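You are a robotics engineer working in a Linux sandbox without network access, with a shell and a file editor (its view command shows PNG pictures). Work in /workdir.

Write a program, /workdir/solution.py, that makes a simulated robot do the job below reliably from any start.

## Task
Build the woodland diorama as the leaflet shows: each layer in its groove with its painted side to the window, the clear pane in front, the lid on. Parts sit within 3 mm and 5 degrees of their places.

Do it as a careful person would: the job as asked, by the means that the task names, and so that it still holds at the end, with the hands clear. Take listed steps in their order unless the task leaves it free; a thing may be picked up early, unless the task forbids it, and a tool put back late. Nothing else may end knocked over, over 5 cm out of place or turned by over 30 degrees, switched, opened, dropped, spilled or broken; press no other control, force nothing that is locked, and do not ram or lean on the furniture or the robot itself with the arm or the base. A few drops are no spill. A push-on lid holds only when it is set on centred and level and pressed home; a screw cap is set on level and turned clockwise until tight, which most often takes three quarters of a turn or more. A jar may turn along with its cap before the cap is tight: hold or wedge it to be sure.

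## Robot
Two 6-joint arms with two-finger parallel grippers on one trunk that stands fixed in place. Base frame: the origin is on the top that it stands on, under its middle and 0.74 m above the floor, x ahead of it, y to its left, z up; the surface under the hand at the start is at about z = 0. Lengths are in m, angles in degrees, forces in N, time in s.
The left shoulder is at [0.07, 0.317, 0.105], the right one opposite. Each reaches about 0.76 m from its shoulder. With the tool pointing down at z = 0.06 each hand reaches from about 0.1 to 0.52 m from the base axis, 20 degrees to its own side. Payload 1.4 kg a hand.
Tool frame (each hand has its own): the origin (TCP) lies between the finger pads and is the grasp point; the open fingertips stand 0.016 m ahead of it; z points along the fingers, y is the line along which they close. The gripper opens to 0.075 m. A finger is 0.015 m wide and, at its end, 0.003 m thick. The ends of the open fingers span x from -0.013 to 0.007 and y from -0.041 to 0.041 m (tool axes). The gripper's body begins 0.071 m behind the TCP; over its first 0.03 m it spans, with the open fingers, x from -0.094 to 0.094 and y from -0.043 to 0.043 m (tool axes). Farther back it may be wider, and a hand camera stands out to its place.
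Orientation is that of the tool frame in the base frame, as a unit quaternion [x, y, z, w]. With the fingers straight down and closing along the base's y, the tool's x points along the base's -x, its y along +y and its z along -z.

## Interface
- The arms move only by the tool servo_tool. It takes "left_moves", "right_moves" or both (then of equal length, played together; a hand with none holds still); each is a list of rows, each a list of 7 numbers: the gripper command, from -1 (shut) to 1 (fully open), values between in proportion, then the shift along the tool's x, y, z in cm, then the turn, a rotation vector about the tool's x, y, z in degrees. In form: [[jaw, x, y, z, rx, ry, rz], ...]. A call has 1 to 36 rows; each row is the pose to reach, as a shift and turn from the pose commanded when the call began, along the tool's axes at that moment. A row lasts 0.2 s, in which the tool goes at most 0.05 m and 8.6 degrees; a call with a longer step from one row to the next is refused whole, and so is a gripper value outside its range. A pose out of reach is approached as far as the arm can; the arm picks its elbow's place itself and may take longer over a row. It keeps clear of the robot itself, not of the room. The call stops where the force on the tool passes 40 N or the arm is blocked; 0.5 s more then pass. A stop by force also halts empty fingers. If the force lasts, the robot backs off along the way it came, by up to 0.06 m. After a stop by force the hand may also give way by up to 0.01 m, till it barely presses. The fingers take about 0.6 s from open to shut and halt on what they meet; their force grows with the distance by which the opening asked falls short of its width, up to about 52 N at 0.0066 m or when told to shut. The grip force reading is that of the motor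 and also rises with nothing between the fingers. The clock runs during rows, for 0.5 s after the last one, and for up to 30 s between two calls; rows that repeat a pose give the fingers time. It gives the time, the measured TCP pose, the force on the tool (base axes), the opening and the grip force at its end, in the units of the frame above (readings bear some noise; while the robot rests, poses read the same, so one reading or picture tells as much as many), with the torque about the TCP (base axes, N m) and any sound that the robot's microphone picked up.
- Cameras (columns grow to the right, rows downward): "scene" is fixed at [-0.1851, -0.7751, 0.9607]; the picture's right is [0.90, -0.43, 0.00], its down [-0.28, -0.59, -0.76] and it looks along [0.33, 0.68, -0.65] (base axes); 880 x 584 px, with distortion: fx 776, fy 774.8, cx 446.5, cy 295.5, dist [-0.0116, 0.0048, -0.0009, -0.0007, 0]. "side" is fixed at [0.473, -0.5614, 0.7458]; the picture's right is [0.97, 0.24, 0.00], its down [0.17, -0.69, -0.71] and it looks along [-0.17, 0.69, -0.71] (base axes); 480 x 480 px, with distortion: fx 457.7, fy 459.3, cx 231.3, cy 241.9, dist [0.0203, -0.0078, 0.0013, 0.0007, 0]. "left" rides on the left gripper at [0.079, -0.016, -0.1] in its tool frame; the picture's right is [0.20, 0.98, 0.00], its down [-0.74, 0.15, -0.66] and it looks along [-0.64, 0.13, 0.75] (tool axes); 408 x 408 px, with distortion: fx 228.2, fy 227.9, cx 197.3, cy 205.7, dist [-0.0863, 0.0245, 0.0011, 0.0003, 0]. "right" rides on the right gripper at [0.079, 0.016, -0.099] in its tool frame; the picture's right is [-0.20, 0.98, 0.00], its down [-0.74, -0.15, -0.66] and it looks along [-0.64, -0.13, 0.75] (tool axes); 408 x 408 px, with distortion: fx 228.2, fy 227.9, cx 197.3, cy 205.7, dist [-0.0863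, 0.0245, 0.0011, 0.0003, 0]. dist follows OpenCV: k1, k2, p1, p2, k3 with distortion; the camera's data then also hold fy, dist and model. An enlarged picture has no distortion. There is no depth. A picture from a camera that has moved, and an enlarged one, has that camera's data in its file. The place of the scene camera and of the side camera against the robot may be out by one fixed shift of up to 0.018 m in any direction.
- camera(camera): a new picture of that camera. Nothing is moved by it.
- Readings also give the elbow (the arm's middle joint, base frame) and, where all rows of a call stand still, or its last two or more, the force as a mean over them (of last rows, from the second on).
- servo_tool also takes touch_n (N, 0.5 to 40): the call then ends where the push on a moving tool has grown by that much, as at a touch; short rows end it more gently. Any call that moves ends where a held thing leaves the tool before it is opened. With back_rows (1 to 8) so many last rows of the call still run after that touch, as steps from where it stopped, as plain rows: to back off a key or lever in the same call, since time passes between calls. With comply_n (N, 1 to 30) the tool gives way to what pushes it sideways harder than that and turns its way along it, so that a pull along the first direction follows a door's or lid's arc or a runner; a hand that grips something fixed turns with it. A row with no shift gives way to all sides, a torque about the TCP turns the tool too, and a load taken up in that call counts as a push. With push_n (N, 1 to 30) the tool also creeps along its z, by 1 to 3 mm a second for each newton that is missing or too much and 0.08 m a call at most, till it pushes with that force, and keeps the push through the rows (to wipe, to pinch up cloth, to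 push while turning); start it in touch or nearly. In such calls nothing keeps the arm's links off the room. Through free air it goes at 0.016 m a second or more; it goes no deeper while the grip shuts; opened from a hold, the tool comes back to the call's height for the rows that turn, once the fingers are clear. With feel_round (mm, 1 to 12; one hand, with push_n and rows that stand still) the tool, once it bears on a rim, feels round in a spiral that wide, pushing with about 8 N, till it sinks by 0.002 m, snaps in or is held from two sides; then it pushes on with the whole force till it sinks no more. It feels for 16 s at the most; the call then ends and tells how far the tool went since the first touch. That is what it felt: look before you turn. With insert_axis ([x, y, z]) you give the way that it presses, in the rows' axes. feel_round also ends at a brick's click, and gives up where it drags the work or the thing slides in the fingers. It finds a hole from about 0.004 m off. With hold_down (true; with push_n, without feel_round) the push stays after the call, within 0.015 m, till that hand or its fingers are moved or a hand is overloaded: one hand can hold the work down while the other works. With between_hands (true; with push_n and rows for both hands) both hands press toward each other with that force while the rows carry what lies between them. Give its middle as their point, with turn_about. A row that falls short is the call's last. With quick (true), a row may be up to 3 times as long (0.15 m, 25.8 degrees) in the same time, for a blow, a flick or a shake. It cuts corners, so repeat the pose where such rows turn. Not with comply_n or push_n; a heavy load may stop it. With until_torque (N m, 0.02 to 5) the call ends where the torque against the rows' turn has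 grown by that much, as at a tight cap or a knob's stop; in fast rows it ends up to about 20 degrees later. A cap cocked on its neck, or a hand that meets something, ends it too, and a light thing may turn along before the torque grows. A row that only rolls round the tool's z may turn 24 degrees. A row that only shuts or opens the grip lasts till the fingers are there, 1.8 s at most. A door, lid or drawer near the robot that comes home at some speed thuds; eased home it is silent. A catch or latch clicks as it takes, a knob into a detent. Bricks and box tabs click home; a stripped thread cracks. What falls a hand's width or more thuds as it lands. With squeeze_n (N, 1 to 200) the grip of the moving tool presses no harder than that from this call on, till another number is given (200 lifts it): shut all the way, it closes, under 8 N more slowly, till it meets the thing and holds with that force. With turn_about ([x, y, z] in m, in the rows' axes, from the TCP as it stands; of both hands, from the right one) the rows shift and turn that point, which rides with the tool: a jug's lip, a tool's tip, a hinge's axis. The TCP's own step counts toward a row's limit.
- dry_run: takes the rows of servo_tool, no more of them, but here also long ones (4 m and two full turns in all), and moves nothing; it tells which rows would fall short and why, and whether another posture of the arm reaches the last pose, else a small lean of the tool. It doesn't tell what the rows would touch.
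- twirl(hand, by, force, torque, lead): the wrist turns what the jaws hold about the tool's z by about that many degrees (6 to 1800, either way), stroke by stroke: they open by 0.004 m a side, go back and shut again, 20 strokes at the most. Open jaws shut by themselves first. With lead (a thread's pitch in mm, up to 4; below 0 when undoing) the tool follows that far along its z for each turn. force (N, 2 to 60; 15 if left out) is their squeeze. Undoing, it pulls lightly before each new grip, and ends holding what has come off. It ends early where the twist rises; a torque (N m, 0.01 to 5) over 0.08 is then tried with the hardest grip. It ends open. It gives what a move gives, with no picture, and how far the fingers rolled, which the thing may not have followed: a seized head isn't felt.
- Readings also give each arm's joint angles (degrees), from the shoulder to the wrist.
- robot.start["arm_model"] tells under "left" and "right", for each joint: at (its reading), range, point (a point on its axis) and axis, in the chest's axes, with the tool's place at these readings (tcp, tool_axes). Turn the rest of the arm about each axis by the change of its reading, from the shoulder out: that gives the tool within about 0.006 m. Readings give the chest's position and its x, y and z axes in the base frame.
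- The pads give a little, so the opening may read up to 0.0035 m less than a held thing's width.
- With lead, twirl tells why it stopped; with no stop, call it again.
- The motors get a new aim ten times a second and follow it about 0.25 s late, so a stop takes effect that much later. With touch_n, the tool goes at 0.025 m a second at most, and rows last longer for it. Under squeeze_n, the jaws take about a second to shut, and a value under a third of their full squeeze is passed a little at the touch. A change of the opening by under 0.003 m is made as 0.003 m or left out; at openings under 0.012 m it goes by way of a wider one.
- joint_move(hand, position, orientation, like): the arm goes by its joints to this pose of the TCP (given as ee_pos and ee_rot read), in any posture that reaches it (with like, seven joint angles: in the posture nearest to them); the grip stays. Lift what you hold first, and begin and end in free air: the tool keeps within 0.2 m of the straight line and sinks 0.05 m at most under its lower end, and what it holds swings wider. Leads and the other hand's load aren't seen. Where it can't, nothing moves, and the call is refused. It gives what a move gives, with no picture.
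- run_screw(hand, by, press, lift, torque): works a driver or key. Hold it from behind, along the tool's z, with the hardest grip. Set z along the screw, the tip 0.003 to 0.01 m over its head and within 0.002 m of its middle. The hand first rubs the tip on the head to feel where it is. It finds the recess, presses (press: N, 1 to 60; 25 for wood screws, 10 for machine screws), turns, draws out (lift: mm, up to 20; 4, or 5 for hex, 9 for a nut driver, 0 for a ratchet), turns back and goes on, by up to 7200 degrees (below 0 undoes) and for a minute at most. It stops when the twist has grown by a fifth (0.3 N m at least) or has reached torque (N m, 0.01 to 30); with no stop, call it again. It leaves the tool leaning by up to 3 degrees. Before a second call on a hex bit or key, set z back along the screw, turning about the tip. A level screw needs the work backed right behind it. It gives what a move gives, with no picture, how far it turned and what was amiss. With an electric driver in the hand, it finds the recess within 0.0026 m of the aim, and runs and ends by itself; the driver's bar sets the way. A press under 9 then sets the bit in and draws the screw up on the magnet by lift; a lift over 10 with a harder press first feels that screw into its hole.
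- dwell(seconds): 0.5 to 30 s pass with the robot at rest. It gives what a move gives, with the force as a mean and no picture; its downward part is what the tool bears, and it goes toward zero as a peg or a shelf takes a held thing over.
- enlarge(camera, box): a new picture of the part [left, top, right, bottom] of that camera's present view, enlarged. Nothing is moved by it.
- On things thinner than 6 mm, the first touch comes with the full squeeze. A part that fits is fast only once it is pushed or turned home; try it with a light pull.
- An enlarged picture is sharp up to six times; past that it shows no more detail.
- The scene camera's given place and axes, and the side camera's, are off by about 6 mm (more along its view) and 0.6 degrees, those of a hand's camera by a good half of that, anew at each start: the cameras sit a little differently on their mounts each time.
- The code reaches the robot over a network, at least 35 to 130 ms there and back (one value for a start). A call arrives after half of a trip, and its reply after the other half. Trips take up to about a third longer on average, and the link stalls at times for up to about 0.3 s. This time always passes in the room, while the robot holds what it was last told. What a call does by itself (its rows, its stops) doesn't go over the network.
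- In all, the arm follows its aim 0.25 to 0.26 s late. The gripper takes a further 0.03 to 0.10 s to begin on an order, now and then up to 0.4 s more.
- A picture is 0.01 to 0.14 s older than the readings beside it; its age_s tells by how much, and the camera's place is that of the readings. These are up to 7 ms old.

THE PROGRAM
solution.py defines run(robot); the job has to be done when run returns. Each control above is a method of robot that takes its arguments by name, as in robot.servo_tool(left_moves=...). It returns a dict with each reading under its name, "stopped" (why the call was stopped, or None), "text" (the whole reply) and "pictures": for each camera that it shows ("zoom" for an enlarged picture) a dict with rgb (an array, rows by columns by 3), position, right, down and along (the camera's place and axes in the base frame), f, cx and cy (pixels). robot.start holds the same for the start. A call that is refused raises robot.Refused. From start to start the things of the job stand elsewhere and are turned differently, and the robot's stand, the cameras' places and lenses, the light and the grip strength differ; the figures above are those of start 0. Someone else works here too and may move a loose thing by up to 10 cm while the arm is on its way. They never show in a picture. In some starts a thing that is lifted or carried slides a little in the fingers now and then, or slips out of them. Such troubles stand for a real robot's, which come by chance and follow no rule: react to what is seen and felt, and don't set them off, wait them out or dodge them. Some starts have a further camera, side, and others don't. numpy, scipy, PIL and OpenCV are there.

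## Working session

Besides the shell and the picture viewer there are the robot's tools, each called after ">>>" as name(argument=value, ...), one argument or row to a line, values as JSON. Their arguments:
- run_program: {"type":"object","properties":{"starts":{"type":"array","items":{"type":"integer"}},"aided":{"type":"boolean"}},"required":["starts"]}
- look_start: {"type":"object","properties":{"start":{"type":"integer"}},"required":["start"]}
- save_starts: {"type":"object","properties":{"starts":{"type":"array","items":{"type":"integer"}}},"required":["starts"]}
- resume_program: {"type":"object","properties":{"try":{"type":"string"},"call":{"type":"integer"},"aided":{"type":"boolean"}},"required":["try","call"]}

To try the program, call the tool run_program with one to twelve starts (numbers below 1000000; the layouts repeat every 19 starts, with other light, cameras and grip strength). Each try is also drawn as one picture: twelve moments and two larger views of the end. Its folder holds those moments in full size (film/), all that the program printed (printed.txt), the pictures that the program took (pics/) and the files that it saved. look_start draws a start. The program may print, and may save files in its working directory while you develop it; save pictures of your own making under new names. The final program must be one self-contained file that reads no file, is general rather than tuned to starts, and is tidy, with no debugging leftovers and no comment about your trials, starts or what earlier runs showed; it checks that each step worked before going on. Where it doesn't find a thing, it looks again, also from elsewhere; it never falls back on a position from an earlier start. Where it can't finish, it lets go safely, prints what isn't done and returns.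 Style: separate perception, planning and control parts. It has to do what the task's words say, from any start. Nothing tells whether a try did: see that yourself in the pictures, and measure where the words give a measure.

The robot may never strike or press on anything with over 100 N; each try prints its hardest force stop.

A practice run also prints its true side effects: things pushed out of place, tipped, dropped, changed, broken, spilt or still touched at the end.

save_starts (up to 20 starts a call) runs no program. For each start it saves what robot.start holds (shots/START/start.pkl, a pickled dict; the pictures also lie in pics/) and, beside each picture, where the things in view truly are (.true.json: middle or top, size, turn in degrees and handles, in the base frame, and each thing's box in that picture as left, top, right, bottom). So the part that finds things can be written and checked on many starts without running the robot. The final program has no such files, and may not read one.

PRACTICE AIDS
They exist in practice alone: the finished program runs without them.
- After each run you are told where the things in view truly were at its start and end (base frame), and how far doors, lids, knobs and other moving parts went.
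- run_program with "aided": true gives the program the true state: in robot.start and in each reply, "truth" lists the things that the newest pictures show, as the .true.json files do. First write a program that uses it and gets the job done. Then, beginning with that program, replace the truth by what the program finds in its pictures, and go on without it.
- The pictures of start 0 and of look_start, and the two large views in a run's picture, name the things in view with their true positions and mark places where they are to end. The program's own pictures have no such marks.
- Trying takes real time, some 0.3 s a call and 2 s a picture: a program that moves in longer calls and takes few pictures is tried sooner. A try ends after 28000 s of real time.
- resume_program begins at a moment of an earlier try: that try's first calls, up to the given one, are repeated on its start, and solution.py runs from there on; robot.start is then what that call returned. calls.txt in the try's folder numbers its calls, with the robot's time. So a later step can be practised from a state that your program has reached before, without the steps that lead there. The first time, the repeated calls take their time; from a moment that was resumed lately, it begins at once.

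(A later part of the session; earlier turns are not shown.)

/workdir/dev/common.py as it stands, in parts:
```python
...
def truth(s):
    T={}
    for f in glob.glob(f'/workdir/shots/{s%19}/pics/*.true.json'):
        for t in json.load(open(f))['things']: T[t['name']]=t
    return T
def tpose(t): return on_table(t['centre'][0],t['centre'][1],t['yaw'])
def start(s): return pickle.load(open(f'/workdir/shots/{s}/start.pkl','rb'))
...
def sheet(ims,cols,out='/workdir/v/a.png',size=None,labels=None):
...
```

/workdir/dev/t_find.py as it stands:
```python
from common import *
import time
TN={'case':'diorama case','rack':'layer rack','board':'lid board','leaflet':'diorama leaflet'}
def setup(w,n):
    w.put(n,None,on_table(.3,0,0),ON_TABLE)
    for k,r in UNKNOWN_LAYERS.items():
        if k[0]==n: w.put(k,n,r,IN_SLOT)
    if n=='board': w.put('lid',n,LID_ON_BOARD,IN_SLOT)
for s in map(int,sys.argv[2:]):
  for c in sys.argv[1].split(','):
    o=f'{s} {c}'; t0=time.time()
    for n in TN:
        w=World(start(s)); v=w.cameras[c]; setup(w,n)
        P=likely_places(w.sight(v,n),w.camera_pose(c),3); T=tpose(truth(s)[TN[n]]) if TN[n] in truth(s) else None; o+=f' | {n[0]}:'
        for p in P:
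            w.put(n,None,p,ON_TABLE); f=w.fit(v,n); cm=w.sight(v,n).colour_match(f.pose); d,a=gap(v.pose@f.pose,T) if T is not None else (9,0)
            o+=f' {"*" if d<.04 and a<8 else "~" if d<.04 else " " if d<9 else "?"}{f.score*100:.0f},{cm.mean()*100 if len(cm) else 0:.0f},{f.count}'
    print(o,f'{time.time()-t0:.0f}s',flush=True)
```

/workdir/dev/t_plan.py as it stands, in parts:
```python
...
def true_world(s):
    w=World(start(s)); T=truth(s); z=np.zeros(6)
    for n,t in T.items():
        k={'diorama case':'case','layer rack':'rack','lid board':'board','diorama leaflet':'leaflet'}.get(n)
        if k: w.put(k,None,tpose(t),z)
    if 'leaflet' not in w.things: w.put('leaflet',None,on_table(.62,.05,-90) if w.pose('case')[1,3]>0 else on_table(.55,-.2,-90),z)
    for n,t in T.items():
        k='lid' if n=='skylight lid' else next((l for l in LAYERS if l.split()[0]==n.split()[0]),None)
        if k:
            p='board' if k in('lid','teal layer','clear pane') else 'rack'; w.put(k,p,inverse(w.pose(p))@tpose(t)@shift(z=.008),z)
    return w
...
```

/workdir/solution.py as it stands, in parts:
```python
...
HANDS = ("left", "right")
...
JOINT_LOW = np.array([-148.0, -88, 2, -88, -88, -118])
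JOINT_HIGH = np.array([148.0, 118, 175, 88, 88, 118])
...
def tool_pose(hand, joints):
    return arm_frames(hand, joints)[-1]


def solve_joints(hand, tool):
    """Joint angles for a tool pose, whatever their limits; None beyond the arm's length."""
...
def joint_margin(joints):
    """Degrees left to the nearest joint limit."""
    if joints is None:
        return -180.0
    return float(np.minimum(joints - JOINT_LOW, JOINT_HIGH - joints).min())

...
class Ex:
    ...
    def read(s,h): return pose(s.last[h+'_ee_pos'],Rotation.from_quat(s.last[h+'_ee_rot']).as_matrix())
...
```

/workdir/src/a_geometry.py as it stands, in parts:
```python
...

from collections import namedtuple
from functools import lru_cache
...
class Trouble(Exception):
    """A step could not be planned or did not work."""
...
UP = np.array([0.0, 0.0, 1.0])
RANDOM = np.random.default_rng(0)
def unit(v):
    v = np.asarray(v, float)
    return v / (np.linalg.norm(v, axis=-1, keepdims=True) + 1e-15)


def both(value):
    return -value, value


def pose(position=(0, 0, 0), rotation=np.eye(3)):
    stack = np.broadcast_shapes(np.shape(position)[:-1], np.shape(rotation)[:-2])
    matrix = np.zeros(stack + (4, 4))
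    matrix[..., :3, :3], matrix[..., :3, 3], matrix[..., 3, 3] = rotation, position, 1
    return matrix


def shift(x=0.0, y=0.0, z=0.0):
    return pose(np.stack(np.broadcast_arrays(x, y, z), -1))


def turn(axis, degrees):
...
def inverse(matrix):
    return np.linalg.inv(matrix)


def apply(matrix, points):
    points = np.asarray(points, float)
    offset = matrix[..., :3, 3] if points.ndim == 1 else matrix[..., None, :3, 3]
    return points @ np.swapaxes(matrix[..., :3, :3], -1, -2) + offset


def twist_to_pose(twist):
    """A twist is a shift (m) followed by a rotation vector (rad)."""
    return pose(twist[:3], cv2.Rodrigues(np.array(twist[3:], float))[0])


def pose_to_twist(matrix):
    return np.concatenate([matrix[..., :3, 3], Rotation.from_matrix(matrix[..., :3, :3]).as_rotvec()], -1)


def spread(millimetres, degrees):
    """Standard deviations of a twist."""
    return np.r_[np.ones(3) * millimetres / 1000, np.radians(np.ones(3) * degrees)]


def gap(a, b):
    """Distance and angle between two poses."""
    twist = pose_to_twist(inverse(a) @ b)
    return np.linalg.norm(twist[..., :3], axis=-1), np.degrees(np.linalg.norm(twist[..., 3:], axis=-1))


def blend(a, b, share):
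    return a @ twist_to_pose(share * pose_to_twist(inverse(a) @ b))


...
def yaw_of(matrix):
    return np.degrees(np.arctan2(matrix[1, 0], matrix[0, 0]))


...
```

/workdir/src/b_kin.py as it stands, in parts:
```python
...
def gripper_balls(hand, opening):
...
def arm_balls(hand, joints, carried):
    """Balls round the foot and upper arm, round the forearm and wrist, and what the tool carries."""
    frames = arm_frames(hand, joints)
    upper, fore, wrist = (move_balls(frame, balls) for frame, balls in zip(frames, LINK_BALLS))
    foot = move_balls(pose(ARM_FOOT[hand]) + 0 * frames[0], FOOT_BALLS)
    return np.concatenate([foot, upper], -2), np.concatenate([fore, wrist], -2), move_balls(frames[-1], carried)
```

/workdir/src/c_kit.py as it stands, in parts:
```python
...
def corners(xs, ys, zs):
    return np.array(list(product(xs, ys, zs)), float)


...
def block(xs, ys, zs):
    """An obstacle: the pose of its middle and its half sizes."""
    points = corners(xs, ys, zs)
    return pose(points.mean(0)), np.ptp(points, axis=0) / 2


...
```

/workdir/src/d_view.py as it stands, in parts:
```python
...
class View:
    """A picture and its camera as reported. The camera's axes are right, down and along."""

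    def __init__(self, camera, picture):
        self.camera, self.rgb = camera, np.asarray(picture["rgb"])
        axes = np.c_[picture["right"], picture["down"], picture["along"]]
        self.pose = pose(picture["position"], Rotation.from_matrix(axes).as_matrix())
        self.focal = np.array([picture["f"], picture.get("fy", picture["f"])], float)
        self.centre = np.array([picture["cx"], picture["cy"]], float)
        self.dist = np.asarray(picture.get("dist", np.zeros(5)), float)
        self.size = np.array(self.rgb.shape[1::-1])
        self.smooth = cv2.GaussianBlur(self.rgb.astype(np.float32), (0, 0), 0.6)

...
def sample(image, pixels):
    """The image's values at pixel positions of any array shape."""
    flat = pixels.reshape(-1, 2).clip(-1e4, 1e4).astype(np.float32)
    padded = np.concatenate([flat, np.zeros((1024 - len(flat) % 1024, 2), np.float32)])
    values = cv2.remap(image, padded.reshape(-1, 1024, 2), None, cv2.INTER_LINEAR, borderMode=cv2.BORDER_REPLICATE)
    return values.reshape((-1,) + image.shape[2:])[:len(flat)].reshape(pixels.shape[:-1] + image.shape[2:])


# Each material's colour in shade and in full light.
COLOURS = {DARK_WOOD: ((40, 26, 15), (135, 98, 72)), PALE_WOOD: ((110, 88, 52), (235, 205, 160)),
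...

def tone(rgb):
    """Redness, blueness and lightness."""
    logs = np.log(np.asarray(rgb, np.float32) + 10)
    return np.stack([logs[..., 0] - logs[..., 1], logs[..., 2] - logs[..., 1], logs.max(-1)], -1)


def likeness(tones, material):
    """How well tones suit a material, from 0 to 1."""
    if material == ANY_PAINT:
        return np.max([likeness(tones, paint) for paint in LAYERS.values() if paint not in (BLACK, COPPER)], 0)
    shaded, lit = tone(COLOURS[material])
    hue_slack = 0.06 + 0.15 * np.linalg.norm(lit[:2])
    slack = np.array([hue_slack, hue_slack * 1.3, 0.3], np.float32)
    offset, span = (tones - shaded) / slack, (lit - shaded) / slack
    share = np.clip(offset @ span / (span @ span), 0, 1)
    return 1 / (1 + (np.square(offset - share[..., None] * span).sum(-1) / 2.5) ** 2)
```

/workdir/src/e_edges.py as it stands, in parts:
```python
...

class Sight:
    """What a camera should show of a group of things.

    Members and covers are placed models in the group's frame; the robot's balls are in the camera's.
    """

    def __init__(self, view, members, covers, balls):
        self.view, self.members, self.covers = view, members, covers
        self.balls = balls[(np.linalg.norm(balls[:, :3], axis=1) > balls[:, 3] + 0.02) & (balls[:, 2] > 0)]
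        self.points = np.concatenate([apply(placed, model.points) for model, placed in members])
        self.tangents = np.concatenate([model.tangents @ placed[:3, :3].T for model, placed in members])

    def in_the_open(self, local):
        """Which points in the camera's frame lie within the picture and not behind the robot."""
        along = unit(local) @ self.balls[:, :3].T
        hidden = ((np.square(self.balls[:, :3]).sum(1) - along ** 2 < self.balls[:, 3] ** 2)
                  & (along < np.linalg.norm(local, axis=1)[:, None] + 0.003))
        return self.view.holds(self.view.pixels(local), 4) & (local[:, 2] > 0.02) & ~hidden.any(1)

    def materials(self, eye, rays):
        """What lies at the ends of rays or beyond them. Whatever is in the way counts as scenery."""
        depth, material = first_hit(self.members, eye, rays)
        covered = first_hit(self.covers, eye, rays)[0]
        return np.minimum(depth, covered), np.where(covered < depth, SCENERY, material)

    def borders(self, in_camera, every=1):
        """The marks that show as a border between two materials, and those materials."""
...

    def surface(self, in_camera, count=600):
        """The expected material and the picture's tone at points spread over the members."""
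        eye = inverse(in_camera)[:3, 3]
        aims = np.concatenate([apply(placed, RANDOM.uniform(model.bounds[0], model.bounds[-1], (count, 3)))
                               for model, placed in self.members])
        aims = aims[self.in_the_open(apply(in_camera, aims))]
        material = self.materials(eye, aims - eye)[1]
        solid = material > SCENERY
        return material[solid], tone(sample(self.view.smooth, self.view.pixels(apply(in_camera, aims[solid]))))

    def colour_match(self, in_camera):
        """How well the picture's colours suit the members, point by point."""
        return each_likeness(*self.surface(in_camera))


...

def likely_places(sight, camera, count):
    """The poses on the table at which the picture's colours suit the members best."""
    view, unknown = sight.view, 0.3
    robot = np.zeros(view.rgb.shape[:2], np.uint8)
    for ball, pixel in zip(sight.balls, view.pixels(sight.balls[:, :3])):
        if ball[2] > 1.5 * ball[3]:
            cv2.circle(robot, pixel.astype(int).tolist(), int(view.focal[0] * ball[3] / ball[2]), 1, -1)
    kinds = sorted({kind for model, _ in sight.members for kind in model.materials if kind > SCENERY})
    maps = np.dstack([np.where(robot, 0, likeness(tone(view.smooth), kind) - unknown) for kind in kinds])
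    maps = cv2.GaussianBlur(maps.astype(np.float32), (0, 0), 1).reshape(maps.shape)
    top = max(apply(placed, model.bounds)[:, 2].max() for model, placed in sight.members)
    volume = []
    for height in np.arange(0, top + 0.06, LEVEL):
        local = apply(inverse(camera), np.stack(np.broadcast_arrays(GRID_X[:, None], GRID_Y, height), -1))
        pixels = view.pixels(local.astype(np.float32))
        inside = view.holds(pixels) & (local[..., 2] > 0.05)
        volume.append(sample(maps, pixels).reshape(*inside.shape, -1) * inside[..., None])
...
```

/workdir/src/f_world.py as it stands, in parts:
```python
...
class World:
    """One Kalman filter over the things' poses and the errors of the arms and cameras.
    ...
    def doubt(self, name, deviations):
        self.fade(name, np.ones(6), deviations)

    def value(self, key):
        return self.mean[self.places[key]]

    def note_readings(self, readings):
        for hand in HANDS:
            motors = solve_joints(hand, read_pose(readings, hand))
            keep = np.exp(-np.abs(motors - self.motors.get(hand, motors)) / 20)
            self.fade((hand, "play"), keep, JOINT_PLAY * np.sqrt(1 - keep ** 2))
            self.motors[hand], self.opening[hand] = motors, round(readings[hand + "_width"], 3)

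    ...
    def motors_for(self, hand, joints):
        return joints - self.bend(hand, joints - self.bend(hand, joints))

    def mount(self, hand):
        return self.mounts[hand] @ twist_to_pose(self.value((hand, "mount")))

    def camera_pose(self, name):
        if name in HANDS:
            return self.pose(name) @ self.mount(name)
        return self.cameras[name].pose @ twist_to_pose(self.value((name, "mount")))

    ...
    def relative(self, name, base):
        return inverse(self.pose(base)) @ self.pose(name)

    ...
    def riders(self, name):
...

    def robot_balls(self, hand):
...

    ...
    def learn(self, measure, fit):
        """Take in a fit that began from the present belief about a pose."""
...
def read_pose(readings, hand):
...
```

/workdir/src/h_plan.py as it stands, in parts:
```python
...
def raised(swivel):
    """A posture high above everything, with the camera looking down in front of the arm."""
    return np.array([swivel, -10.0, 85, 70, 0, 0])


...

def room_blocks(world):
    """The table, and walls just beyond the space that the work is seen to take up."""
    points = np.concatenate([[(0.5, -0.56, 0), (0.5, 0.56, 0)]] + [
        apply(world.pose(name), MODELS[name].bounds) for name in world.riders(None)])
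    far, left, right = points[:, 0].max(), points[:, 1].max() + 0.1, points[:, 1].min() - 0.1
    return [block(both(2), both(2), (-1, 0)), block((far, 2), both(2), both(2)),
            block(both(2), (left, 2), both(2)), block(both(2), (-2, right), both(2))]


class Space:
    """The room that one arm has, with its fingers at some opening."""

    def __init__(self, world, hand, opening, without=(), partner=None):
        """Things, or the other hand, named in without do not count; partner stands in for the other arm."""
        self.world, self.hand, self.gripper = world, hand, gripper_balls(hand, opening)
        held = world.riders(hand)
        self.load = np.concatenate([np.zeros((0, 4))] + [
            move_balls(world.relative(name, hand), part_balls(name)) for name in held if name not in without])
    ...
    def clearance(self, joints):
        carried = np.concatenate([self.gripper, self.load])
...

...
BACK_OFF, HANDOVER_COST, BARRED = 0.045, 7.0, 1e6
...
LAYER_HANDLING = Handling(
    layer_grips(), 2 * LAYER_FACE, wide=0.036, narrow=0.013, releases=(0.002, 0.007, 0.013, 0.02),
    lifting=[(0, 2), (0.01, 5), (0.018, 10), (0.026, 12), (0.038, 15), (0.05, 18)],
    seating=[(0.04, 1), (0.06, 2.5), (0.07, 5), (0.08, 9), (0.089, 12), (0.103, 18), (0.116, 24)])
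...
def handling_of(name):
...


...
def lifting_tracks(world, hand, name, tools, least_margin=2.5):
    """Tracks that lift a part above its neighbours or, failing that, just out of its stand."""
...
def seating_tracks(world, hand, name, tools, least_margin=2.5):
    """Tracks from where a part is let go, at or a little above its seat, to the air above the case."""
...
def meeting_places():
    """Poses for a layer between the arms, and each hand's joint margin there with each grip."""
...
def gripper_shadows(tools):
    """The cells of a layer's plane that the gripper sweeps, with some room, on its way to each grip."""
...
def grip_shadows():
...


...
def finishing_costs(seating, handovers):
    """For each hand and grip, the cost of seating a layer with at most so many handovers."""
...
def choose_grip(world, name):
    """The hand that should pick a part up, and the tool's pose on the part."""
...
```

```bash
cd /workdir && python3 - <<'EOF'
p='src/d_view.py'; s=open(p).read()
a=s.index("# Each material's colour"); b=s.index('def tone')
s=s[:a]+'''# Each material's colour in shade, in full light, and with a sheen on it.
COLOURS = {DARK_WOOD: ((38, 26, 17), (120, 82, 54), (140, 108, 85)),
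           PALE_WOOD: ((80, 66, 45), (200, 165, 108), (235, 210, 170)),
           PLYWOOD: ((62, 50, 34), (150, 120, 78), (190, 165, 125)),
           FLOOR: ((125, 122, 114), (240, 236, 224), (245, 245, 243)),
           BOARD: ((68, 73, 72), (150, 163, 162), (170, 177, 175)),
           PAPER: ((145, 141, 132), (230, 223, 206), (240, 238, 230)),
           BLUE: ((22, 35, 64), (55, 90, 175), (100, 120, 175)),
           PURPLE: ((62, 43, 72), (140, 100, 175), (165, 135, 190)),
           TEAL: ((16, 66, 58), (40, 150, 135), (100, 165, 155)),
           GREEN: ((22, 56, 18), (55, 135, 48), (100, 155, 92)),
           YELLOW: ((88, 70, 14), (220, 178, 32), (225, 195, 90)),
           RED: ((78, 20, 15), (190, 42, 32), (195, 92, 80)),
           BLACK: ((12, 12, 11), (36, 35, 33), (70, 68, 66)),
           COPPER: ((90, 58, 32), (195, 125, 65), (215, 160, 112))}


'''+s[b:]
a=s.index("    shaded, lit = tone")
s=s[:a]+'''    shaded, *lights = tone(COLOURS[material])
    hue_slack = 0.055 + 0.1 * np.linalg.norm(shaded[:2])
    slack = np.array([hue_slack, hue_slack * 1.2, 0.3], np.float32)
    offset, miss = (tones - shaded) / slack, np.inf
    for span in (lights - shaded) / slack:
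        share = np.clip(offset @ span / (span @ span), 0, 1)
        miss = np.minimum(miss, np.square(offset - share[..., None] * span).sum(-1))
    return 1 / (1 + (miss / 2.5) ** 2)
'''
s=s.replace('''    def __init__(self, camera, picture):
        self.camera, self.rgb = camera, np.asarray(picture["rgb"])''','''    def __init__(self, camera, picture, cast=1.0):
        self.camera, self.rgb, self.cast = camera, np.asarray(picture["rgb"]), cast''')
s=s.replace("cv2.GaussianBlur(self.rgb.astype(np.float32), (0, 0), 0.6)","cv2.GaussianBlur((self.rgb / cast).astype(np.float32), (0, 0), 0.6)")
open(p,'w').write(s)

p='src/e_edges.py'; s=open(p).read()
a=s.index("        along = unit(local) @ self.balls"); b=s.index("    def materials")
s=s[:a]+'''        return self.view.holds(self.view.pixels(local), 4) & (local[:, 2] > 0.02) & ~behind_balls(local, self.balls)

'''+s[b:]
s=s.replace('''class Sight:''','''def behind_balls(points, balls):
    """Which points are hidden from an eye at the origin."""
    balls = balls[np.linalg.norm(balls[:, :3], axis=1) > balls[:, 3] + 0.02]
    along = unit(points) @ balls[:, :3].T
    return ((np.square(balls[:, :3]).sum(1) - along ** 2 < balls[:, 3] ** 2) & (along > 0)
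            & (along < np.linalg.norm(points, axis=1)[:, None] + 0.003)).any(1)


class Sight:''')
s=s.replace('''        self.view, self.members, self.covers = view, members, covers
        self.balls = balls[(np.linalg.norm(balls[:, :3], axis=1) > balls[:, 3] + 0.02) & (balls[:, 2] > 0)]
''','''        self.view, self.members, self.covers, self.balls = view, members, covers, balls
''')
open(p,'w').write(s)

p='src/h_plan.py'; s=open(p).read()
a=s.index('def room_blocks'); b=s.index('class Space')
s=s[:a]+'''def room_blocks(world):
    """The table, walls just beyond the work, and the space in which things not yet found may stand."""
    points = np.concatenate([[(0.5, -0.56, 0), (0.5, 0.56, 0)]] + [
        apply(world.pose(name), MODELS[name].bounds) for name in world.riders(None)])
    far, left, right = points[:, 0].max(), points[:, 1].max() + 0.1, points[:, 1].min() - 0.1
    blocks = [block(both(2), both(2), (-1, 0)), block((far, 2), both(2), both(2)),
              block(both(2), (left, 2), both(2)), block(both(2), (-2, right), both(2))]
    if not {"case", *SLOTS} <= set(world.things):
        blocks.append(block((0.2, 2), both(2), (0, POST_TOP)))
    return blocks


'''+s[b:]
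s=s.replace("A posture high above everything, with the camera looking down in front of the arm.","A posture high above everything.")
s+='''

def plan_handover(world, giver, name):
    """Where the giver should hold a layer out, and the other hand's grip on it."""
    taker, grips, handling = OTHER[giver], LAYER_HANDLING.grips, LAYER_HANDLING
    holding = world.relative(giver, name)
    seating = {hand: seating_tracks(world, hand, name, grips.tools)[0] for hand in HANDS}
    costs = finishing_costs(seating, 1)[taker] + grips.costs
    costs += grip_shadows() @ gripper_shadows([holding])[0] / 4
    places, margins = meeting_places()
    giving = solve_joints(giver, places @ holding)
    giver_space = Space(world, giver, handling.wide, [taker])
    for index in np.argsort(costs)[:20]:
        ease = np.minimum(margins[taker][index], joint_margin(giving)).clip(None, 20)
        ease = np.where(ease > 8, ease + 10 * places[:, 2, 2], -BARRED)
        for place in np.argsort(-ease)[:12]:
            if costs[index] >= BARRED or ease[place] <= -BARRED:
                break
            taking = solve_joints(taker, places[place] @ grips.tools[index] @ shift(z=[0, -BACK_OFF]))
            leaving = solve_joints(giver, places[place] @ holding @ shift(z=[0, -BACK_OFF]))
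            partner = np.concatenate(arm_balls(giver, giving[place], giver_space.gripper))
            taker_space = Space(world, taker, handling.wide, [name], partner)
            if (min(joint_margin(taking).min(), joint_margin(leaving).min()) > 6
                    and giver_space.clearance(leaving).min() > 0.03 and taker_space.clearance(taking).min() > 0.01):
                return places[place], grips.tools[index]
    raise Trouble(f"the {name} cannot be passed to the other hand")


# ======================================================================
# Planning: where a hand's camera should look from
# ======================================================================

@lru_cache(maxsize=None)
def sample_postures(hand):
    joints = RANDOM.uniform((-100, -70, 40, 0, -70, -110), (100, 40, 165, 82, 70, 110), (40000, 6))
    joints = joints[joint_margin(joints) > 6]
    tools = tool_pose(hand, joints)
    return joints[tools[:, 2, 3] > 0.14], tools[tools[:, 2, 3] > 0.14]


def viewpoint(world, hand, points, liking=None, partner_postures=None):
    """A posture from which a hand's camera sees some points.

    liking rates the directions from the points to the camera. The other arm is about to go
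    through partner_postures, and will be in the last of them while the camera looks.
    """
    other, view = OTHER[hand], world.cameras[hand]
    joints, tools = sample_postures(hand)
    joints, cameras = np.r_[[world.joints(hand)], joints], np.r_[[world.pose(hand)], tools] @ world.mount(hand)
    pixels = view.pixels((points - cameras[:, None, :3, 3]) @ cameras[:, :3, :3])
    shown = view.holds(pixels, 15) & (pixels[..., 1] < 0.7 * view.size[1])
    away = cameras[:, :3, 3] - points.mean(0)
    merit = -4 * np.abs(np.linalg.norm(away, axis=1) - 0.3) - np.linalg.norm(joints - joints[0], axis=1) / 400
    merit += liking(unit(away)) if liking else 0
    postures = np.array([world.joints(other), *(partner_postures if partner_postures is not None else ())])
    partner = np.concatenate(arm_balls(other, postures, gripper_balls(other, 0.03)[::3]), -2)
    space = Space(world, hand, FULL_OPENING, partner=partner.reshape(-1, 4) + (0, 0, 0, 0.025))
    best, best_merit = None, -np.inf
    for index in np.argsort(-merit - 4 * shown.mean(1))[:600]:
        if merit[index] + 4 * shown[index].mean() <= best_merit:
            break
        eye = cameras[index, :3, 3]
        balls = np.concatenate([partner[-1], POLE_BALLS, *arm_balls(hand, joints[index], space.gripper)])
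        total = merit[index] + 4 * (shown[index] & ~behind_balls(points - eye, balls - (*eye, 0))).mean()
        if total > best_merit and space.clearance(joints[index]) > 0.032:
            best, best_merit = joints[index], total
    if best is None:
        raise Trouble(f"the {hand} hand has nowhere to look from")
    return best
'''
open(p,'w').write(s)
EOF
cat > src/g_eyes.py <<'EOF'


# ======================================================================
# Perception: taking pictures and learning from them
# ======================================================================

GOOD_FIT, FEWEST_MARKS = 0.52, 25
STANDING = ("case", "rack", "board", "leaflet")


class Eyes:
    def __init__(self, robot, world):
        self.robot, self.world = robot, world
        self.fixed = [camera for camera in world.cameras if camera not in HANDS]
        for camera in self.fixed:
            world.cameras[camera] = View(camera, robot.start["pictures"][camera], self.colour_cast(camera))

    def colour_cast(self, camera):
        """The tint that a fixed camera gives to the robot's white arms."""
        view = self.world.cameras[camera]
        links = np.concatenate([self.world.robot_balls(hand) for hand in HANDS])
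        pixels = view.pixels(apply(inverse(view.pose), links[links[:, 3] > 0.04, :3]))
        colours = sample(cv2.blur(view.smooth, (5, 5)), pixels[view.holds(pixels)])
        white = colours[(colours.max(1) < 250) & (colours.min(1) > np.maximum(110, 0.8 * colours.max(1)))]
        return np.median(white / white.mean(1, keepdims=True), 0) if len(white) > 2 else 1.0

    def whole(self, camera):
        return View(camera, self.robot.camera(camera=camera)["pictures"][camera], self.world.cameras[camera].cast)

    def close_up(self, camera, names):
        world, view = self.world, self.world.cameras[camera]
        pixels = np.concatenate([view.pixels(apply(world.in_camera(camera, name)(), MODELS[name].points))
                                 for name in names])
        pixels = pixels[view.holds(pixels)]
        if not len(pixels):
            return self.whole(camera)
        low, high = pixels.min(0) - 14, pixels.max(0) + 14
        half = view.size / 2 * np.clip(((high - low) / view.size).max(), 1 / 5, 1)
        middle = np.clip((low + high) / 2, half, view.size - half)
        reply = self.robot.enlarge(camera=camera, box=np.r_[middle - half, middle + half].round().astype(int).tolist())
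        return View(camera, reply["pictures"]["zoom"], view.cast)

    def marks_in_view(self, camera, name, with_riders=True):
        sight = self.world.sight(self.world.cameras[camera], name, with_riders)
        return 2 * len(sight.borders(self.world.in_camera(camera, name)(), every=2)[0])

    def measure(self, view, name, with_riders=True):
        """Learn from a view. True if the thing shows where expected, False if not, None if it is hidden."""
        fit = self.world.fit(view, name, with_riders)
        if fit.count < FEWEST_MARKS:
            return None
        if fit.score > GOOD_FIT:
            self.world.learn(self.world.in_camera(view.camera, name), fit)
        return bool(fit.score > GOOD_FIT)

    def look(self, names, cameras, wanted=1):
        """Look with one camera after another until each thing was seen often enough.

        Gives for each thing whether it is where expected, or None if no camera could tell.
        """
        verdicts = {name: [] for name in names}
        for camera in cameras:
            lacking = [name for name in names if sum(verdicts[name]) < wanted]
            if any(self.marks_in_view(camera, name) >= FEWEST_MARKS for name in lacking):
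                view = self.close_up(camera, names)
                for name in names:
                    verdict = self.measure(view, name)
                    verdicts[name] += [] if verdict is None else [verdict]
        return [any(found) if found else None for found in verdicts.values()]

    def search(self, view, name):
        """Search a whole picture for a thing that stands on the table, with what rides on it."""
        trial = copy.deepcopy(self.world)
        if name not in trial.things:
            trial.put(name, None, np.eye(4), ON_TABLE)
            for slot in UNKNOWN_LAYERS:
                if slot[0] == name:
                    trial.put(slot, name, UNKNOWN_LAYERS[slot], IN_SLOT)
            if name == "board":
                trial.put("lid", name, LID_ON_BOARD, ON_TABLE / 3)
        best, best_merit = None, 0.0
        for place in likely_places(trial.sight(view, name), trial.camera_pose(view.camera), 4):
            trial.put(name, None, place, ON_TABLE)
            fit = trial.fit(view, name)
            if fit.count > 6 * FEWEST_MARKS and fit.score > GOOD_FIT:
                faces_robot = place[0, 1] > 0
                merit = fit.score + 0.1 * faces_robot + np.r_[trial.sight(view, name).colour_match(fit.pose), 0].mean()
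                if merit > max(best_merit, 1.2):
                    best, best_merit = (place, fit), merit
        if best:
            trial.put(name, None, best[0], ON_TABLE)
            trial.learn(trial.in_camera(view.camera, name), best[1])
            vars(self.world).update(vars(trial))
        return best is not None

    def name_layers(self, glimpses):
        """Tell by their paint which layer stands in which slot, and which way round.

        A glimpse is a view with the world as it was believed to be then.
        """
        slots, names = list(UNKNOWN_LAYERS), list(LAYERS)
        evidence = np.zeros((len(slots), len(names), 2)) + (0.1, 0)
        for (view, world), (row, slot) in product(glimpses, enumerate(slots)):
            sight, in_camera = world.sight(view, slot), world.in_camera(view.camera, slot)()
            for (column, name), way in product(enumerate(names), (0, 1)):
                sight.members = [(MODELS[name], turn("z", 180 * way))]
                match = sight.colour_match(in_camera)
                evidence[row, column, way] += (match - 0.3).sum() / (len(match) + 30)
        for row, column in zip(*linear_sum_assignment(evidence.max(2), maximize=True)):
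            stand, rest = self.world.things.pop(slots[row])
            way = evidence[row, column].argmax() * (LAYERS[names[column]] != COPPER)
            self.world.put(names[column], stand, rest @ turn("z", 180 * way), IN_SLOT)
EOF
sed -i 's/^from collections import namedtuple/import copy\nfrom collections import namedtuple/' src/a_geometry.py
sed -i 's/def surface(self, in_camera, count=600)/def surface(self, in_camera, count=300)/' src/e_edges.py
cat > src/i_arms.py <<'EOF'


# ======================================================================
# Control: moving the arms so that their true poses are the wanted ones
# ======================================================================

JOINT_FRICTION = np.array([0.1, 0.2, 0.2, 0.62, 0.55, 0.58])
BRISK, CAREFUL, GENTLE = (0.04, 7.0), (0.015, 4.0), (0.005, 1.5)


class Stopped(Trouble):
    """The robot ended a move early."""


class Arms:
    def __init__(self, robot, world):
        self.robot, self.world, self.readings = robot, world, robot.start
        self.aim = {hand: read_pose(robot.start, hand) for hand in HANDS}
        self.jaw = dict.fromkeys(HANDS, 1.0)
        self.trim = {hand: np.zeros(6) for hand in HANDS}

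    def send(self, hand, aims, **options):
        """Command a row for each of some poses."""
        for first in range(0, len(aims), 36):
            batch = np.array(aims[first:first + 36])
            twists = pose_to_twist(inverse(self.aim[hand]) @ batch)
            rows = np.c_[np.full(len(batch), self.jaw[hand]), 100 * twists[:, :3], np.degrees(twists[:, 3:])]
            self.readings = self.robot.servo_tool(**{hand + "_moves": rows.tolist()}, **options)
            self.world.note_readings(self.readings)
            self.aim[hand] = batch[-1]
            if self.readings["stopped"]:
                self.aim[hand], self.trim[hand] = read_pose(self.readings, hand), np.zeros(6)
                raise Stopped(f"the {hand} arm was stopped: {self.readings['stopped']}")

    def follow(self, hand, path, pace):
        """Go through true postures; pace is the longest shift and turn of a row."""
        path = np.array([self.world.motors[hand], *self.world.motors_for(hand, np.array(path))])
        dense = np.concatenate([np.linspace(a, b, 30, endpoint=False) for a, b in zip(path, path[1:])] + [path[-1:]])
        tools = tool_pose(hand, dense)
        effort = np.r_[0, np.cumsum(np.max(np.transpose(gap(tools[:-1], tools[1:])) / pace, 1) + 1e-6)]
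        ease = np.minimum.reduce([np.full(len(effort), 1.0), 0.35 + effort / 2, 0.25 + (effort[-1] - effort) / 2])
        clock = np.r_[0, np.cumsum(np.diff(effort) / ease[1:])]
        ticks = np.linspace(0, clock[-1], int(clock[-1]) + 2)
        motors = np.array([np.interp(ticks, clock, joint) for joint in dense.T]).T
        lead = JOINT_FRICTION * np.tanh(np.diff(motors, axis=0) / 0.04)
        aims = list(tool_pose(hand, (motors[1:] + lead + self.trim[hand]).clip(JOINT_LOW, JOINT_HIGH)))
        bridge = int(max(np.divide(gap(self.aim[hand], aims[0]), BRISK))) + 1
        self.send(hand, [blend(self.aim[hand], aims[0], k / bridge) for k in range(1, bridge)] + aims + aims[-1:] * 2)

    def travel(self, hand, joints):
        """Go to a posture by a path that keeps clear of everything."""
        space = Space(self.world, hand, self.world.opening[hand])
        self.follow(hand, space.path(self.world.joints(hand), joints)[1:], BRISK)

    def glide(self, hand, tools, pace):
        """Take the tool through some poses in straight lines."""
        tools = [self.world.pose(hand), *tools]
        steps = [blend(a, b, share) for a, b in zip(tools, tools[1:]) for share in (0.25, 0.5, 0.75, 1)]
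        self.follow(hand, solve_joints(hand, np.array(steps)), pace)

    def settle(self, hand, tool, points=((0, 0, 0),), tolerance=0.001):
        """Work against the joints' friction until some points, in the tool's frame, are in place."""
        for attempt in range(7):
            miss = np.linalg.norm(apply(tool, points) - apply(self.world.pose(hand), points), axis=1).max()
            if miss < tolerance or attempt == 6:
                return miss
            joints = solve_joints(hand, tool)
            if attempt:
                lag = self.world.motors_for(hand, joints) - self.world.motors[hand]
                self.trim[hand] = (self.trim[hand] + 0.6 * lag).clip(-1.5, 1.5)
            self.follow(hand, [joints], GENTLE)

    def open_to(self, hand, opening, **options):
        self.jaw[hand] = 2 * opening / FULL_OPENING - 1
        self.send(hand, [self.aim[hand]] * 2, **options)
EOF
cat > src/j_job.py <<'EOF'


# ======================================================================
# Control: the job, step by step
# ======================================================================

class Job:
    def __init__(self, robot):
        self.world = World(robot.start)
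        self.eyes, self.arms = Eyes(robot, self.world), Arms(robot, self.world)

    def outline(self, name, at=None):
        return apply(self.world.pose(name) if at is None else at, MODELS[name].bounds)

    def take_in(self, view):
        """Measure the things that are known, and search the view for the others."""
        for name in STANDING:
            if name in self.world.things:
                self.eyes.measure(view, name)
        for name in STANDING:
            if name not in self.world.things:
                self.eyes.search(view, name)

    def survey(self):
        """Find everything. Seeing it from several postures also tells how the arms are bent."""
        world, eyes, arms = self.world, self.eyes, self.arms
        for camera in eyes.fixed:
            self.take_in(world.cameras[camera])
        for hand in HANDS:
            above = solve_joints(hand, shift(z=0.025) @ world.pose(hand))
            arms.follow(hand, [above, raised(above[0])], BRISK)
        for camera in eyes.fixed:
            self.take_in(eyes.whole(camera))
        for y, hand in product((0.2, 0.45, 0.0), HANDS):
            if not set(STANDING) <= set(world.things):
                patch = corners((0.2, 0.45), SIDE[hand] * y + np.array(both(0.1)), (0, 0.1))
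                arms.travel(hand, viewpoint(world, hand, patch, lambda ways: 2 * ways[:, 2]))
                self.take_in(eyes.whole(hand))
        missing = {"case", *SLOTS} - set(world.things)
        if missing:
            raise Trouble("not found: " + ", ".join(missing))
        glimpses = []
        for hand in HANDS:
            for name in sorted(["case", *SLOTS], key=lambda name: -SIDE[hand] * world.pose(name)[1, 3])[:2]:
                wanted = unit(UP - 0.8 * world.pose(name)[:3, 1])
                points = np.concatenate([self.outline(part) for part in [name] + world.riders(name)])
                arms.travel(hand, viewpoint(world, hand, points, lambda ways: 3 * ways @ wanted))
                view = eyes.whole(hand)
                eyes.measure(view, name)
                self.take_in(view)
                glimpses.append((view, copy.deepcopy(world)))
        for camera, name in product(eyes.fixed, SLOTS):
            if eyes.marks_in_view(camera, name) > 4 * FEWEST_MARKS:
                view = eyes.close_up(camera, [name] + world.riders(name))
                eyes.measure(view, name)
                glimpses.append((view, copy.deepcopy(world)))
        eyes.name_layers(glimpses)

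    def holder(self, name):
        parent = self.world.things[name].parent
        return parent if parent in HANDS else None

    def post_watcher(self, hand, name, tool, postures=()):
        """Put the other hand out of the way, where its camera will see the part go into the case."""
        world = self.world
        entry = world.pose("case") @ SEATS[name] @ shift(z=handling_of(name).seating[-3][0])
        points = np.r_[self.outline(name, entry), self.outline("case")[1::2]]
        ends = [world.joints(hand), *postures, solve_joints(hand, entry @ tool)]
        passing = np.concatenate([np.linspace(a, b, 4) for a, b in zip(ends, ends[1:])])
        front = -entry[:3, 1]
        self.arms.travel(OTHER[hand], viewpoint(world, OTHER[hand], points,
                                                lambda ways: 3 * (ways @ front).clip(None, 0.65), passing))

    def close_on(self, hand, name):
        """Shut the fingers on a part, and make sure that it is between them."""
        world = self.world
        before = world.relative(name, hand)
        self.arms.open_to(hand, 0.0)
        if not self.holds(hand, name):
            self.arms.open_to(hand, handling_of(name).wide)
            raise Trouble(f"the fingers missed the {name}")
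        if name == "lid":
            knob = apply(before, (0, 0, KNOB_MIDDLE))
            world.put(name, hand, shift(y=-knob[1]) @ before, spread(2, 3))
        else:
            normal = before[:3, 1]
            flat = twist_to_pose(np.r_[0, 0, 0, np.cross(normal, (0, np.sign(normal[1]), 0))]) @ before
            world.put(name, hand, shift(y=-flat[1, 3]) @ flat, spread((3, 0.3, 3), (0.3, 2, 0.4)))

    def holds(self, hand, name):
        short = handling_of(name).width - self.arms.readings[hand + "_width"]
        return -0.003 < short < 0.0037

    def pick(self, name):
        world, arms, handling = self.world, self.arms, handling_of(name)
        hand, tool = choose_grip(world, name)
        stand = world.things[name].parent
        track = lifting_tracks(world, hand, name, tool[None])[1][0]
        self.post_watcher(hand, name, tool, solve_joints(hand, track[[0, -1]] @ tool))
        arms.open_to(hand, handling.wide)
        arms.travel(hand, solve_joints(hand, track[len(handling.lifting) - 1] @ tool))
        if not all(self.eyes.look([stand, name], [hand, *self.eyes.fixed, OTHER[hand]])):
            raise Trouble(f"the {name} is not where it was")
        track = lifting_tracks(world, hand, name, tool[None], -1)[1][0]
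        if track is None:
            raise Trouble(f"the {name} is out of reach")
        arms.glide(hand, track[len(handling.lifting) - 1::-1] @ tool, CAREFUL)
        arms.settle(hand, track[0] @ tool)
        self.close_on(hand, name)
        arms.glide(hand, track[1:] @ tool, CAREFUL)

    def watch(self, hand, name, wanted=2):
        """Measure the case and the held part, which may have slid in the fingers."""
        self.world.doubt(name, spread(2, 2) if name == "lid" else spread((3, 0.1, 3), (0.1, 3, 0.1)))
        self.world.doubt("case", spread((1, 1, 0), (0, 0, 0.5)))
        if not all(self.eyes.look(["case", name], [OTHER[hand], hand, *self.eyes.fixed], wanted)):
            raise Trouble(f"lost sight of the {name} or the case")

    def seating_track(self, hand, name):
        """The tool's poses from letting go up to the air above the case, for the grip as it now is."""
        tool = self.world.relative(hand, name)
        track = seating_tracks(self.world, hand, name, tool[None], 0.5)[1][0]
        if track is None:
            raise Trouble(f"this grip does not take the {name} to its place")
        return track @ tool

    def seat(self, name):
        world, arms, hand, handling = self.world, self.arms, self.holder(name), handling_of(name)
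        feet = corners(both(LAYER_HALF), both(LAYER_FACE), [0]) if name in LAYERS else MODELS[name].bounds[::2]
        arms.travel(hand, solve_joints(hand, self.seating_track(hand, name)[-1]))
        self.watch(hand, name)
        arms.glide(hand, self.seating_track(hand, name)[:-4:-1], GENTLE)
        self.watch(hand, name)
        track = self.seating_track(hand, name)
        arms.settle(hand, track[-3], apply(world.relative(name, hand), feet))
        arms.glide(hand, track[-4:-6:-1], GENTLE)
        self.watch(hand, name, 1)
        if name in LAYERS:
            track = self.seating_track(hand, name)
            arms.glide(hand, track[-6::-1], GENTLE)
        arms.open_to(hand, handling.narrow)
        world.put(name, "case", SEATS[name], spread((0.7, 0.5, 4), (0.5, 1, 0.3)))
        arms.glide(hand, [shift(z=0.04) @ world.pose(hand)], CAREFUL)
        self.eyes.look(["case", name], [OTHER[hand], hand, *self.eyes.fixed])

    def build(self):
        self.survey()
        for name in SEATS:
            self.pick(name)
            self.seat(name)


def run(robot):
    Job(robot).build()
EOF
cat > dev/debug.py <<'EOF'


# ---- debug harness (development only)
import pickle, time, traceback
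np.set_printoptions(precision=1, suppress=True, linewidth=200)
_LOG=[]; _T0=time.time(); _J={}
def _tw(m): return np.round(pose_to_twist(m)*[1000,1000,1000,57.3,57.3,57.3],1)+0.0
def _wrap(cls,name,after=None,before=None):
    f=getattr(cls,name,None)
    if f is None: return
    def g(self,*a,**k):
        if before: before(self,*a,**k)
        r=f(self,*a,**k)
        if after: after(self,r,*a,**k)
        return r
    setattr(cls,name,g)
_views={}
def _fit(w,f,view,name,with_riders=True,*a,**k):
    if id(view) not in _views: _views[id(view)]=(view,dict(camera=view.camera,cast=view.cast,jpg=cv2.imencode('.jpg',view.rgb,[1,95,cv2.IMWRITE_JPEG_SAMPLING_FACTOR,cv2.IMWRITE_JPEG_SAMPLING_FACTOR_444])[1],pose=view.pose,focal=view.focal,centre=view.centre,dist=view.dist))
    print(f'    fit#{len(_LOG)} {view.camera} {name} {f.score:.2f} n{f.count}',_tw(inverse(w.in_camera(view.camera,name)())@f.pose))
    _LOG.append(dict(view=_views[id(view)][1],name=name,riders=with_riders,fit=tuple(f),world=_snap(w)))
def _snap(w): return dict(mean=w.mean.copy(),cov=w.cov.copy(),places=dict(w.places),things={k:tuple(v) for k,v in w.things.items()},motors=dict(w.motors),opening=dict(w.opening),mounts=w.mounts)
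_wrap(World,'fit',_fit)
_wrap(Job,'__init__',lambda j,r,*a:_J.update(j=j))
for _n in ('survey','pick','seat','hand_over','recover','press_home','install','relocate','set_down','stand_up'):
    _wrap(Job,_n,before=lambda j,*a,_n=_n,**k:print(f'{_n} {[x for x in a if isinstance(x,str)]} t={j.arms.readings["time_s"]} real={time.time()-_T0:.0f} call={_J["n"]}'))
_wrap(Job,'watch',lambda j,r,hand,name,*a,**k:print('  off seat',_tw(inverse(SEATS[name])@j.world.relative(name,'case')),'in hand',_tw(twist_to_pose(j.world.value(name)))))
def _grip(j,r,hand,name):
    t=j.world.relative(hand,name); print('  grip',hand,'pinch',apply(t,[0,0,PINCH])*1000,'z',t[:3,2].round(2).tolist(),'w',j.arms.readings[hand+'_width'],j.arms.readings[hand+'_grasp_force'])
_wrap(Job,'close_on',_grip)
_wrap(Job,'seat',lambda j,r,name:print('  SEATED',name,_tw(inverse(SEATS[name])@j.world.relative(name,'case'))))
_wrap(Job,'survey',lambda j,r:[print('  ',n,t.parent,_tw(j.world.relative(n,t.parent))) for n,t in j.world.things.items()])
_wrap(Arms,'settle',lambda s,r,*a,**k:print(f'  settled {r*1000:.1f} in',_J['n']-_J['s']),lambda *a,**k:_J.update(s=_J['n']))
class _Spy:
    def __init__(s,r): s._r=r; _J['n']=0; _J['calls']=[]
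    def __getattr__(s,n):
        f=getattr(s._r,n)
        if n in('start','Refused'): return f
        def g(**k):
            z=f(**k); _J['n']+=1
            if n=='servo_tool':
                h='left' if 'left_moves' in k else 'right'; a=_J['j'].arms; row=np.array(k[h+'_moves'][-1]); aim=a.aim[h]@twist_to_pose(np.r_[row[1:4]/100,np.radians(row[4:])])
                print(f'      call{_J["n"]} {h} rows{len(k[h+"_moves"])} lag',solve_joints(h,aim)-solve_joints(h,read_pose(z,h)),'F',z[h+'_ft_force'],'w',z[h+'_width'],z['stopped'] or '')
                extra=[l for l in z['text'].split('\n') if not l.startswith(('left_','right_','chest','time_s','truth')) and l.strip()]
                if extra and extra!=_J.get('extra'): print('      TEXT',' / '.join(extra)[:400])
                _J['extra']=extra; _J['calls'].append((k,aim,{a:b for a,b in z.items() if a not in('pictures','text')}))
            return z
        return g
_run=run
def run(robot):
    try: _run(_Spy(robot))
    except Exception: print(traceback.format_exc()[-700:])
    w=_J['j'].world
    for h in HANDS: print(h,*[f'{k} {np.round(w.value((h,k)),2).tolist()}' for k in ('offset','sag','slack')],_tw(twist_to_pose(w.value((h,'mount')))))
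    pickle.dump(dict(log=_LOG,calls=_J['calls'],end=_snap(w),start={k:v for k,v in robot.start.items()}),open('log.pkl','wb'))
    print(f'END real={time.time()-_T0:.0f} cpu={time.process_time():.0f} calls={_J["n"]}'); print('.\n'*40)
EOF
cat > build.sh <<'EOF'
#!/bin/sh
# build.sh [debug]: concatenates src/*.py into solution.py
cd /workdir; cat src/*.py > solution.py
if [ "$1" = debug ]; then cat dev/debug.py $2 >> solution.py; fi
python3 -c "import ast;ast.parse(open('/workdir/solution.py').read())"
EOF
chmod +x build.sh; ./build.sh debug; cd dev; python3 t_find.py scene,side 0 5 9
```

```text
0 scene | c: *73,95,505 ~70,92,483  42,74,408 | r: *64,66,1082 ~54,42,916 ~26,52,859 | b: *65,84,371  43,70,460  32,41,646 | l:  28,97,212  29,83,254  23,97,268 6s
0 side | c: ~74,92,613 *74,90,639  28,67,283 | r: *58,65,886  34,46,375  29,46,270 | b:  37,45,717 *62,80,305  28,52,594 | l:  26,98,233  0,96,0  24,95,233 5s
5 scene | c: *71,98,162  28,54,320  12,45,261 | r: ~47,25,934 *74,67,570  36,23,916 | b: *64,75,523  37,68,665 ~28,51,689 | l:  8,98,59  0,98,0  0,98,0 5s
5 side | c: *68,89,209  42,69,103 ~40,69,259 | r: ~51,17,887  14,15,289 *72,58,526 | b: *68,62,455  43,58,603  29,19,263 | l:  0,90,0  35,66,259  45,0,18 4s
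9 scene | c:  28,48,376  27,45,389  24,41,641 | r:  10,9,63  10,9,373  19,29,169 | b:  10,19,241  8,34,365  11,47,228 | l: ?32,71,264 ?27,70,249 ?74,70,253 5s
9 side | c:  21,76,178  27,58,602  33,69,134 | r: ~51,15,895 *75,69,629  39,29,882 | b:  40,53,468 *62,48,351  26,42,509 | l: ?38,72,226 ?38,68,232 ?38,88,187 4s
```

```bash
cd /workdir && python3 - <<'EOF'
p='src/e_edges.py'; s=open(p).read()
s=s.replace('''def likely_places(''','''def material_map(view, material):
    """Where a picture may show a material. Paper is told from a pale wall by the print on it."""
    if material != PAPER:
        return likeness(tone(view.smooth), material)
    blank = cv2.morphologyEx(view.smooth, cv2.MORPH_CLOSE, np.ones((31, 31)))
    paper = likeness(tone(blank), PAPER)
    inked = paper * (view.smooth.sum(2) < 0.7 * blank.sum(2))
    return paper * (cv2.GaussianBlur(inked, (0, 0), 9) / 0.15).clip(0, 1)


def likely_places(''')
s=s.replace("likeness(tone(view.smooth), kind) - unknown","material_map(view, kind) - unknown")
open(p,'w').write(s)
EOF
cd dev; cat > t_leaf.py <<'EOF'
from t_plan import *
class R: pass
ims=[]
for s in map(int,sys.argv[2:]):
  for c in sys.argv[1].split(','):
    o=f'{s} {c}'; n='leaflet'; r=R(); r.start=start(s); w=true_world(s); Eyes(r,w); v=w.cameras[c]; im=v.rgb.copy()
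    P=likely_places(w.sight(v,n),w.camera_pose(c),4); T=tpose(truth(s)['diorama leaflet']) if 'diorama leaflet' in truth(s) else None
    for i,p in enumerate(P):
        w.put(n,None,p,ON_TABLE); f=w.fit(v,n); d,a=gap(v.pose@f.pose,T) if T is not None else (9,0)
        o+=f' | ({p[0,3]:.2f},{p[1,3]:.2f},{yaw_of(p):.0f}) {"*" if d<.04 and a<8 else "~" if d<.04 else " " if d<9 else "?"}{f.score*100:.0f},{f.count}'
        if i==0: cv2.polylines(im,[cv2.convexHull(v.pixels(apply(f.pose,MODELS[n].solids[0].corners)).astype(np.int32))],True,(255,0,0),2)
    print(o,flush=True); ims.append(im)
sheet(ims,5,size=200)
EOF
python3 t_leaf.py scene 0 1 2 3 5 6 7 8 9 10 11 12 13 14 15 16 17 18
```

```text
0 scene | (0.66,0.19,-130)  31,260 | (0.72,0.23,-130)  31,261 | (0.69,0.19,40)  43,201 | (0.65,0.07,180) ~36,211
1 scene | (0.65,0.14,-100)  49,222 | (0.61,0.14,40)  53,213 | (0.54,0.11,60)  57,173 | (0.65,0.21,-130)  32,262
2 scene | (0.37,-0.34,90)  47,197 | (0.55,-0.35,-130)  23,209 | (0.53,-0.35,50)  39,251 | (0.51,0.01,140)  32,133
3 scene | (0.63,0.16,-100) ?76,270 | (0.72,0.22,80) ?47,270 | (0.61,0.25,30) ?43,269 | (0.65,0.09,-120) ?77,270
5 scene | (0.61,-0.32,-150)  42,243 | (0.56,0.05,150)  29,152 | (0.63,-0.27,50)  30,143 | (0.54,-0.35,-160)  44,246
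6 scene | (0.63,0.14,-100) ?73,209 | (0.57,0.22,-140) ?46,226 | (0.66,0.07,-120) ?41,223 | (0.63,0.22,30) ?42,269
7 scene | (0.63,-0.32,30)  31,157 | (0.51,-0.40,-170)  31,267 | (0.60,-0.40,180)  36,43 | (0.49,-0.38,20)  36,192
8 scene | (0.62,0.09,-100) *74,190 | (0.50,-0.02,150)  33,237 | (0.62,0.16,-100) *74,195 | (0.59,0.17,40)  46,266
9 scene | (0.56,-0.16,-90) ?76,228 | (0.51,-0.10,40) ?48,240 | (0.63,-0.08,90) ?37,268 | (0.59,-0.08,-100) ?48,232
10 scene | (0.67,0.22,170) ?40,268 | (0.68,0.15,-120) ?72,189 | (0.69,0.22,-90) ?72,207 | (0.56,0.17,130) ?35,209
11 scene | (0.61,-0.32,-140)  43,251 | (0.67,-0.23,60)  41,202 | (0.59,0.08,150)  28,221 | (0.72,-0.16,60)  44,201
12 scene | (0.62,0.09,-100) *76,263 | (0.59,0.17,30)  43,269 | (0.60,-0.01,20)  34,250 | (0.65,0.23,-140)  29,264
13 scene | (0.62,0.20,-140)  29,215 | (0.60,0.19,130)  35,205 | (0.69,0.22,-130)  33,261 | (0.56,0.34,70)  31,226
14 scene | (0.63,0.15,30)  44,270 | (0.72,0.14,-110)  68,194 | (0.67,0.07,0)  32,181 | (0.71,0.16,20)  41,270
15 scene | (0.65,0.15,-110)  61,199 | (0.61,0.16,30)  43,265 | (0.65,0.23,-140)  32,261 | (0.72,0.21,90)  43,266
16 scene | (0.66,0.09,-100) *72,206 | (0.55,-0.03,140)  38,192 | (0.62,0.15,40)  45,263 | (0.67,0.16,-100)  47,262
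17 scene | (0.56,0.07,150)  37,158 | (0.60,-0.33,-140)  29,233 | (0.62,0.02,170)  31,184 | (0.49,0.08,150)  36,154
18 scene | (0.55,-0.14,-80)  79,205 | (0.55,-0.21,-90)  78,213 | (0.63,-0.20,90)  45,174 | (0.53,-0.19,150) ~36,220
```

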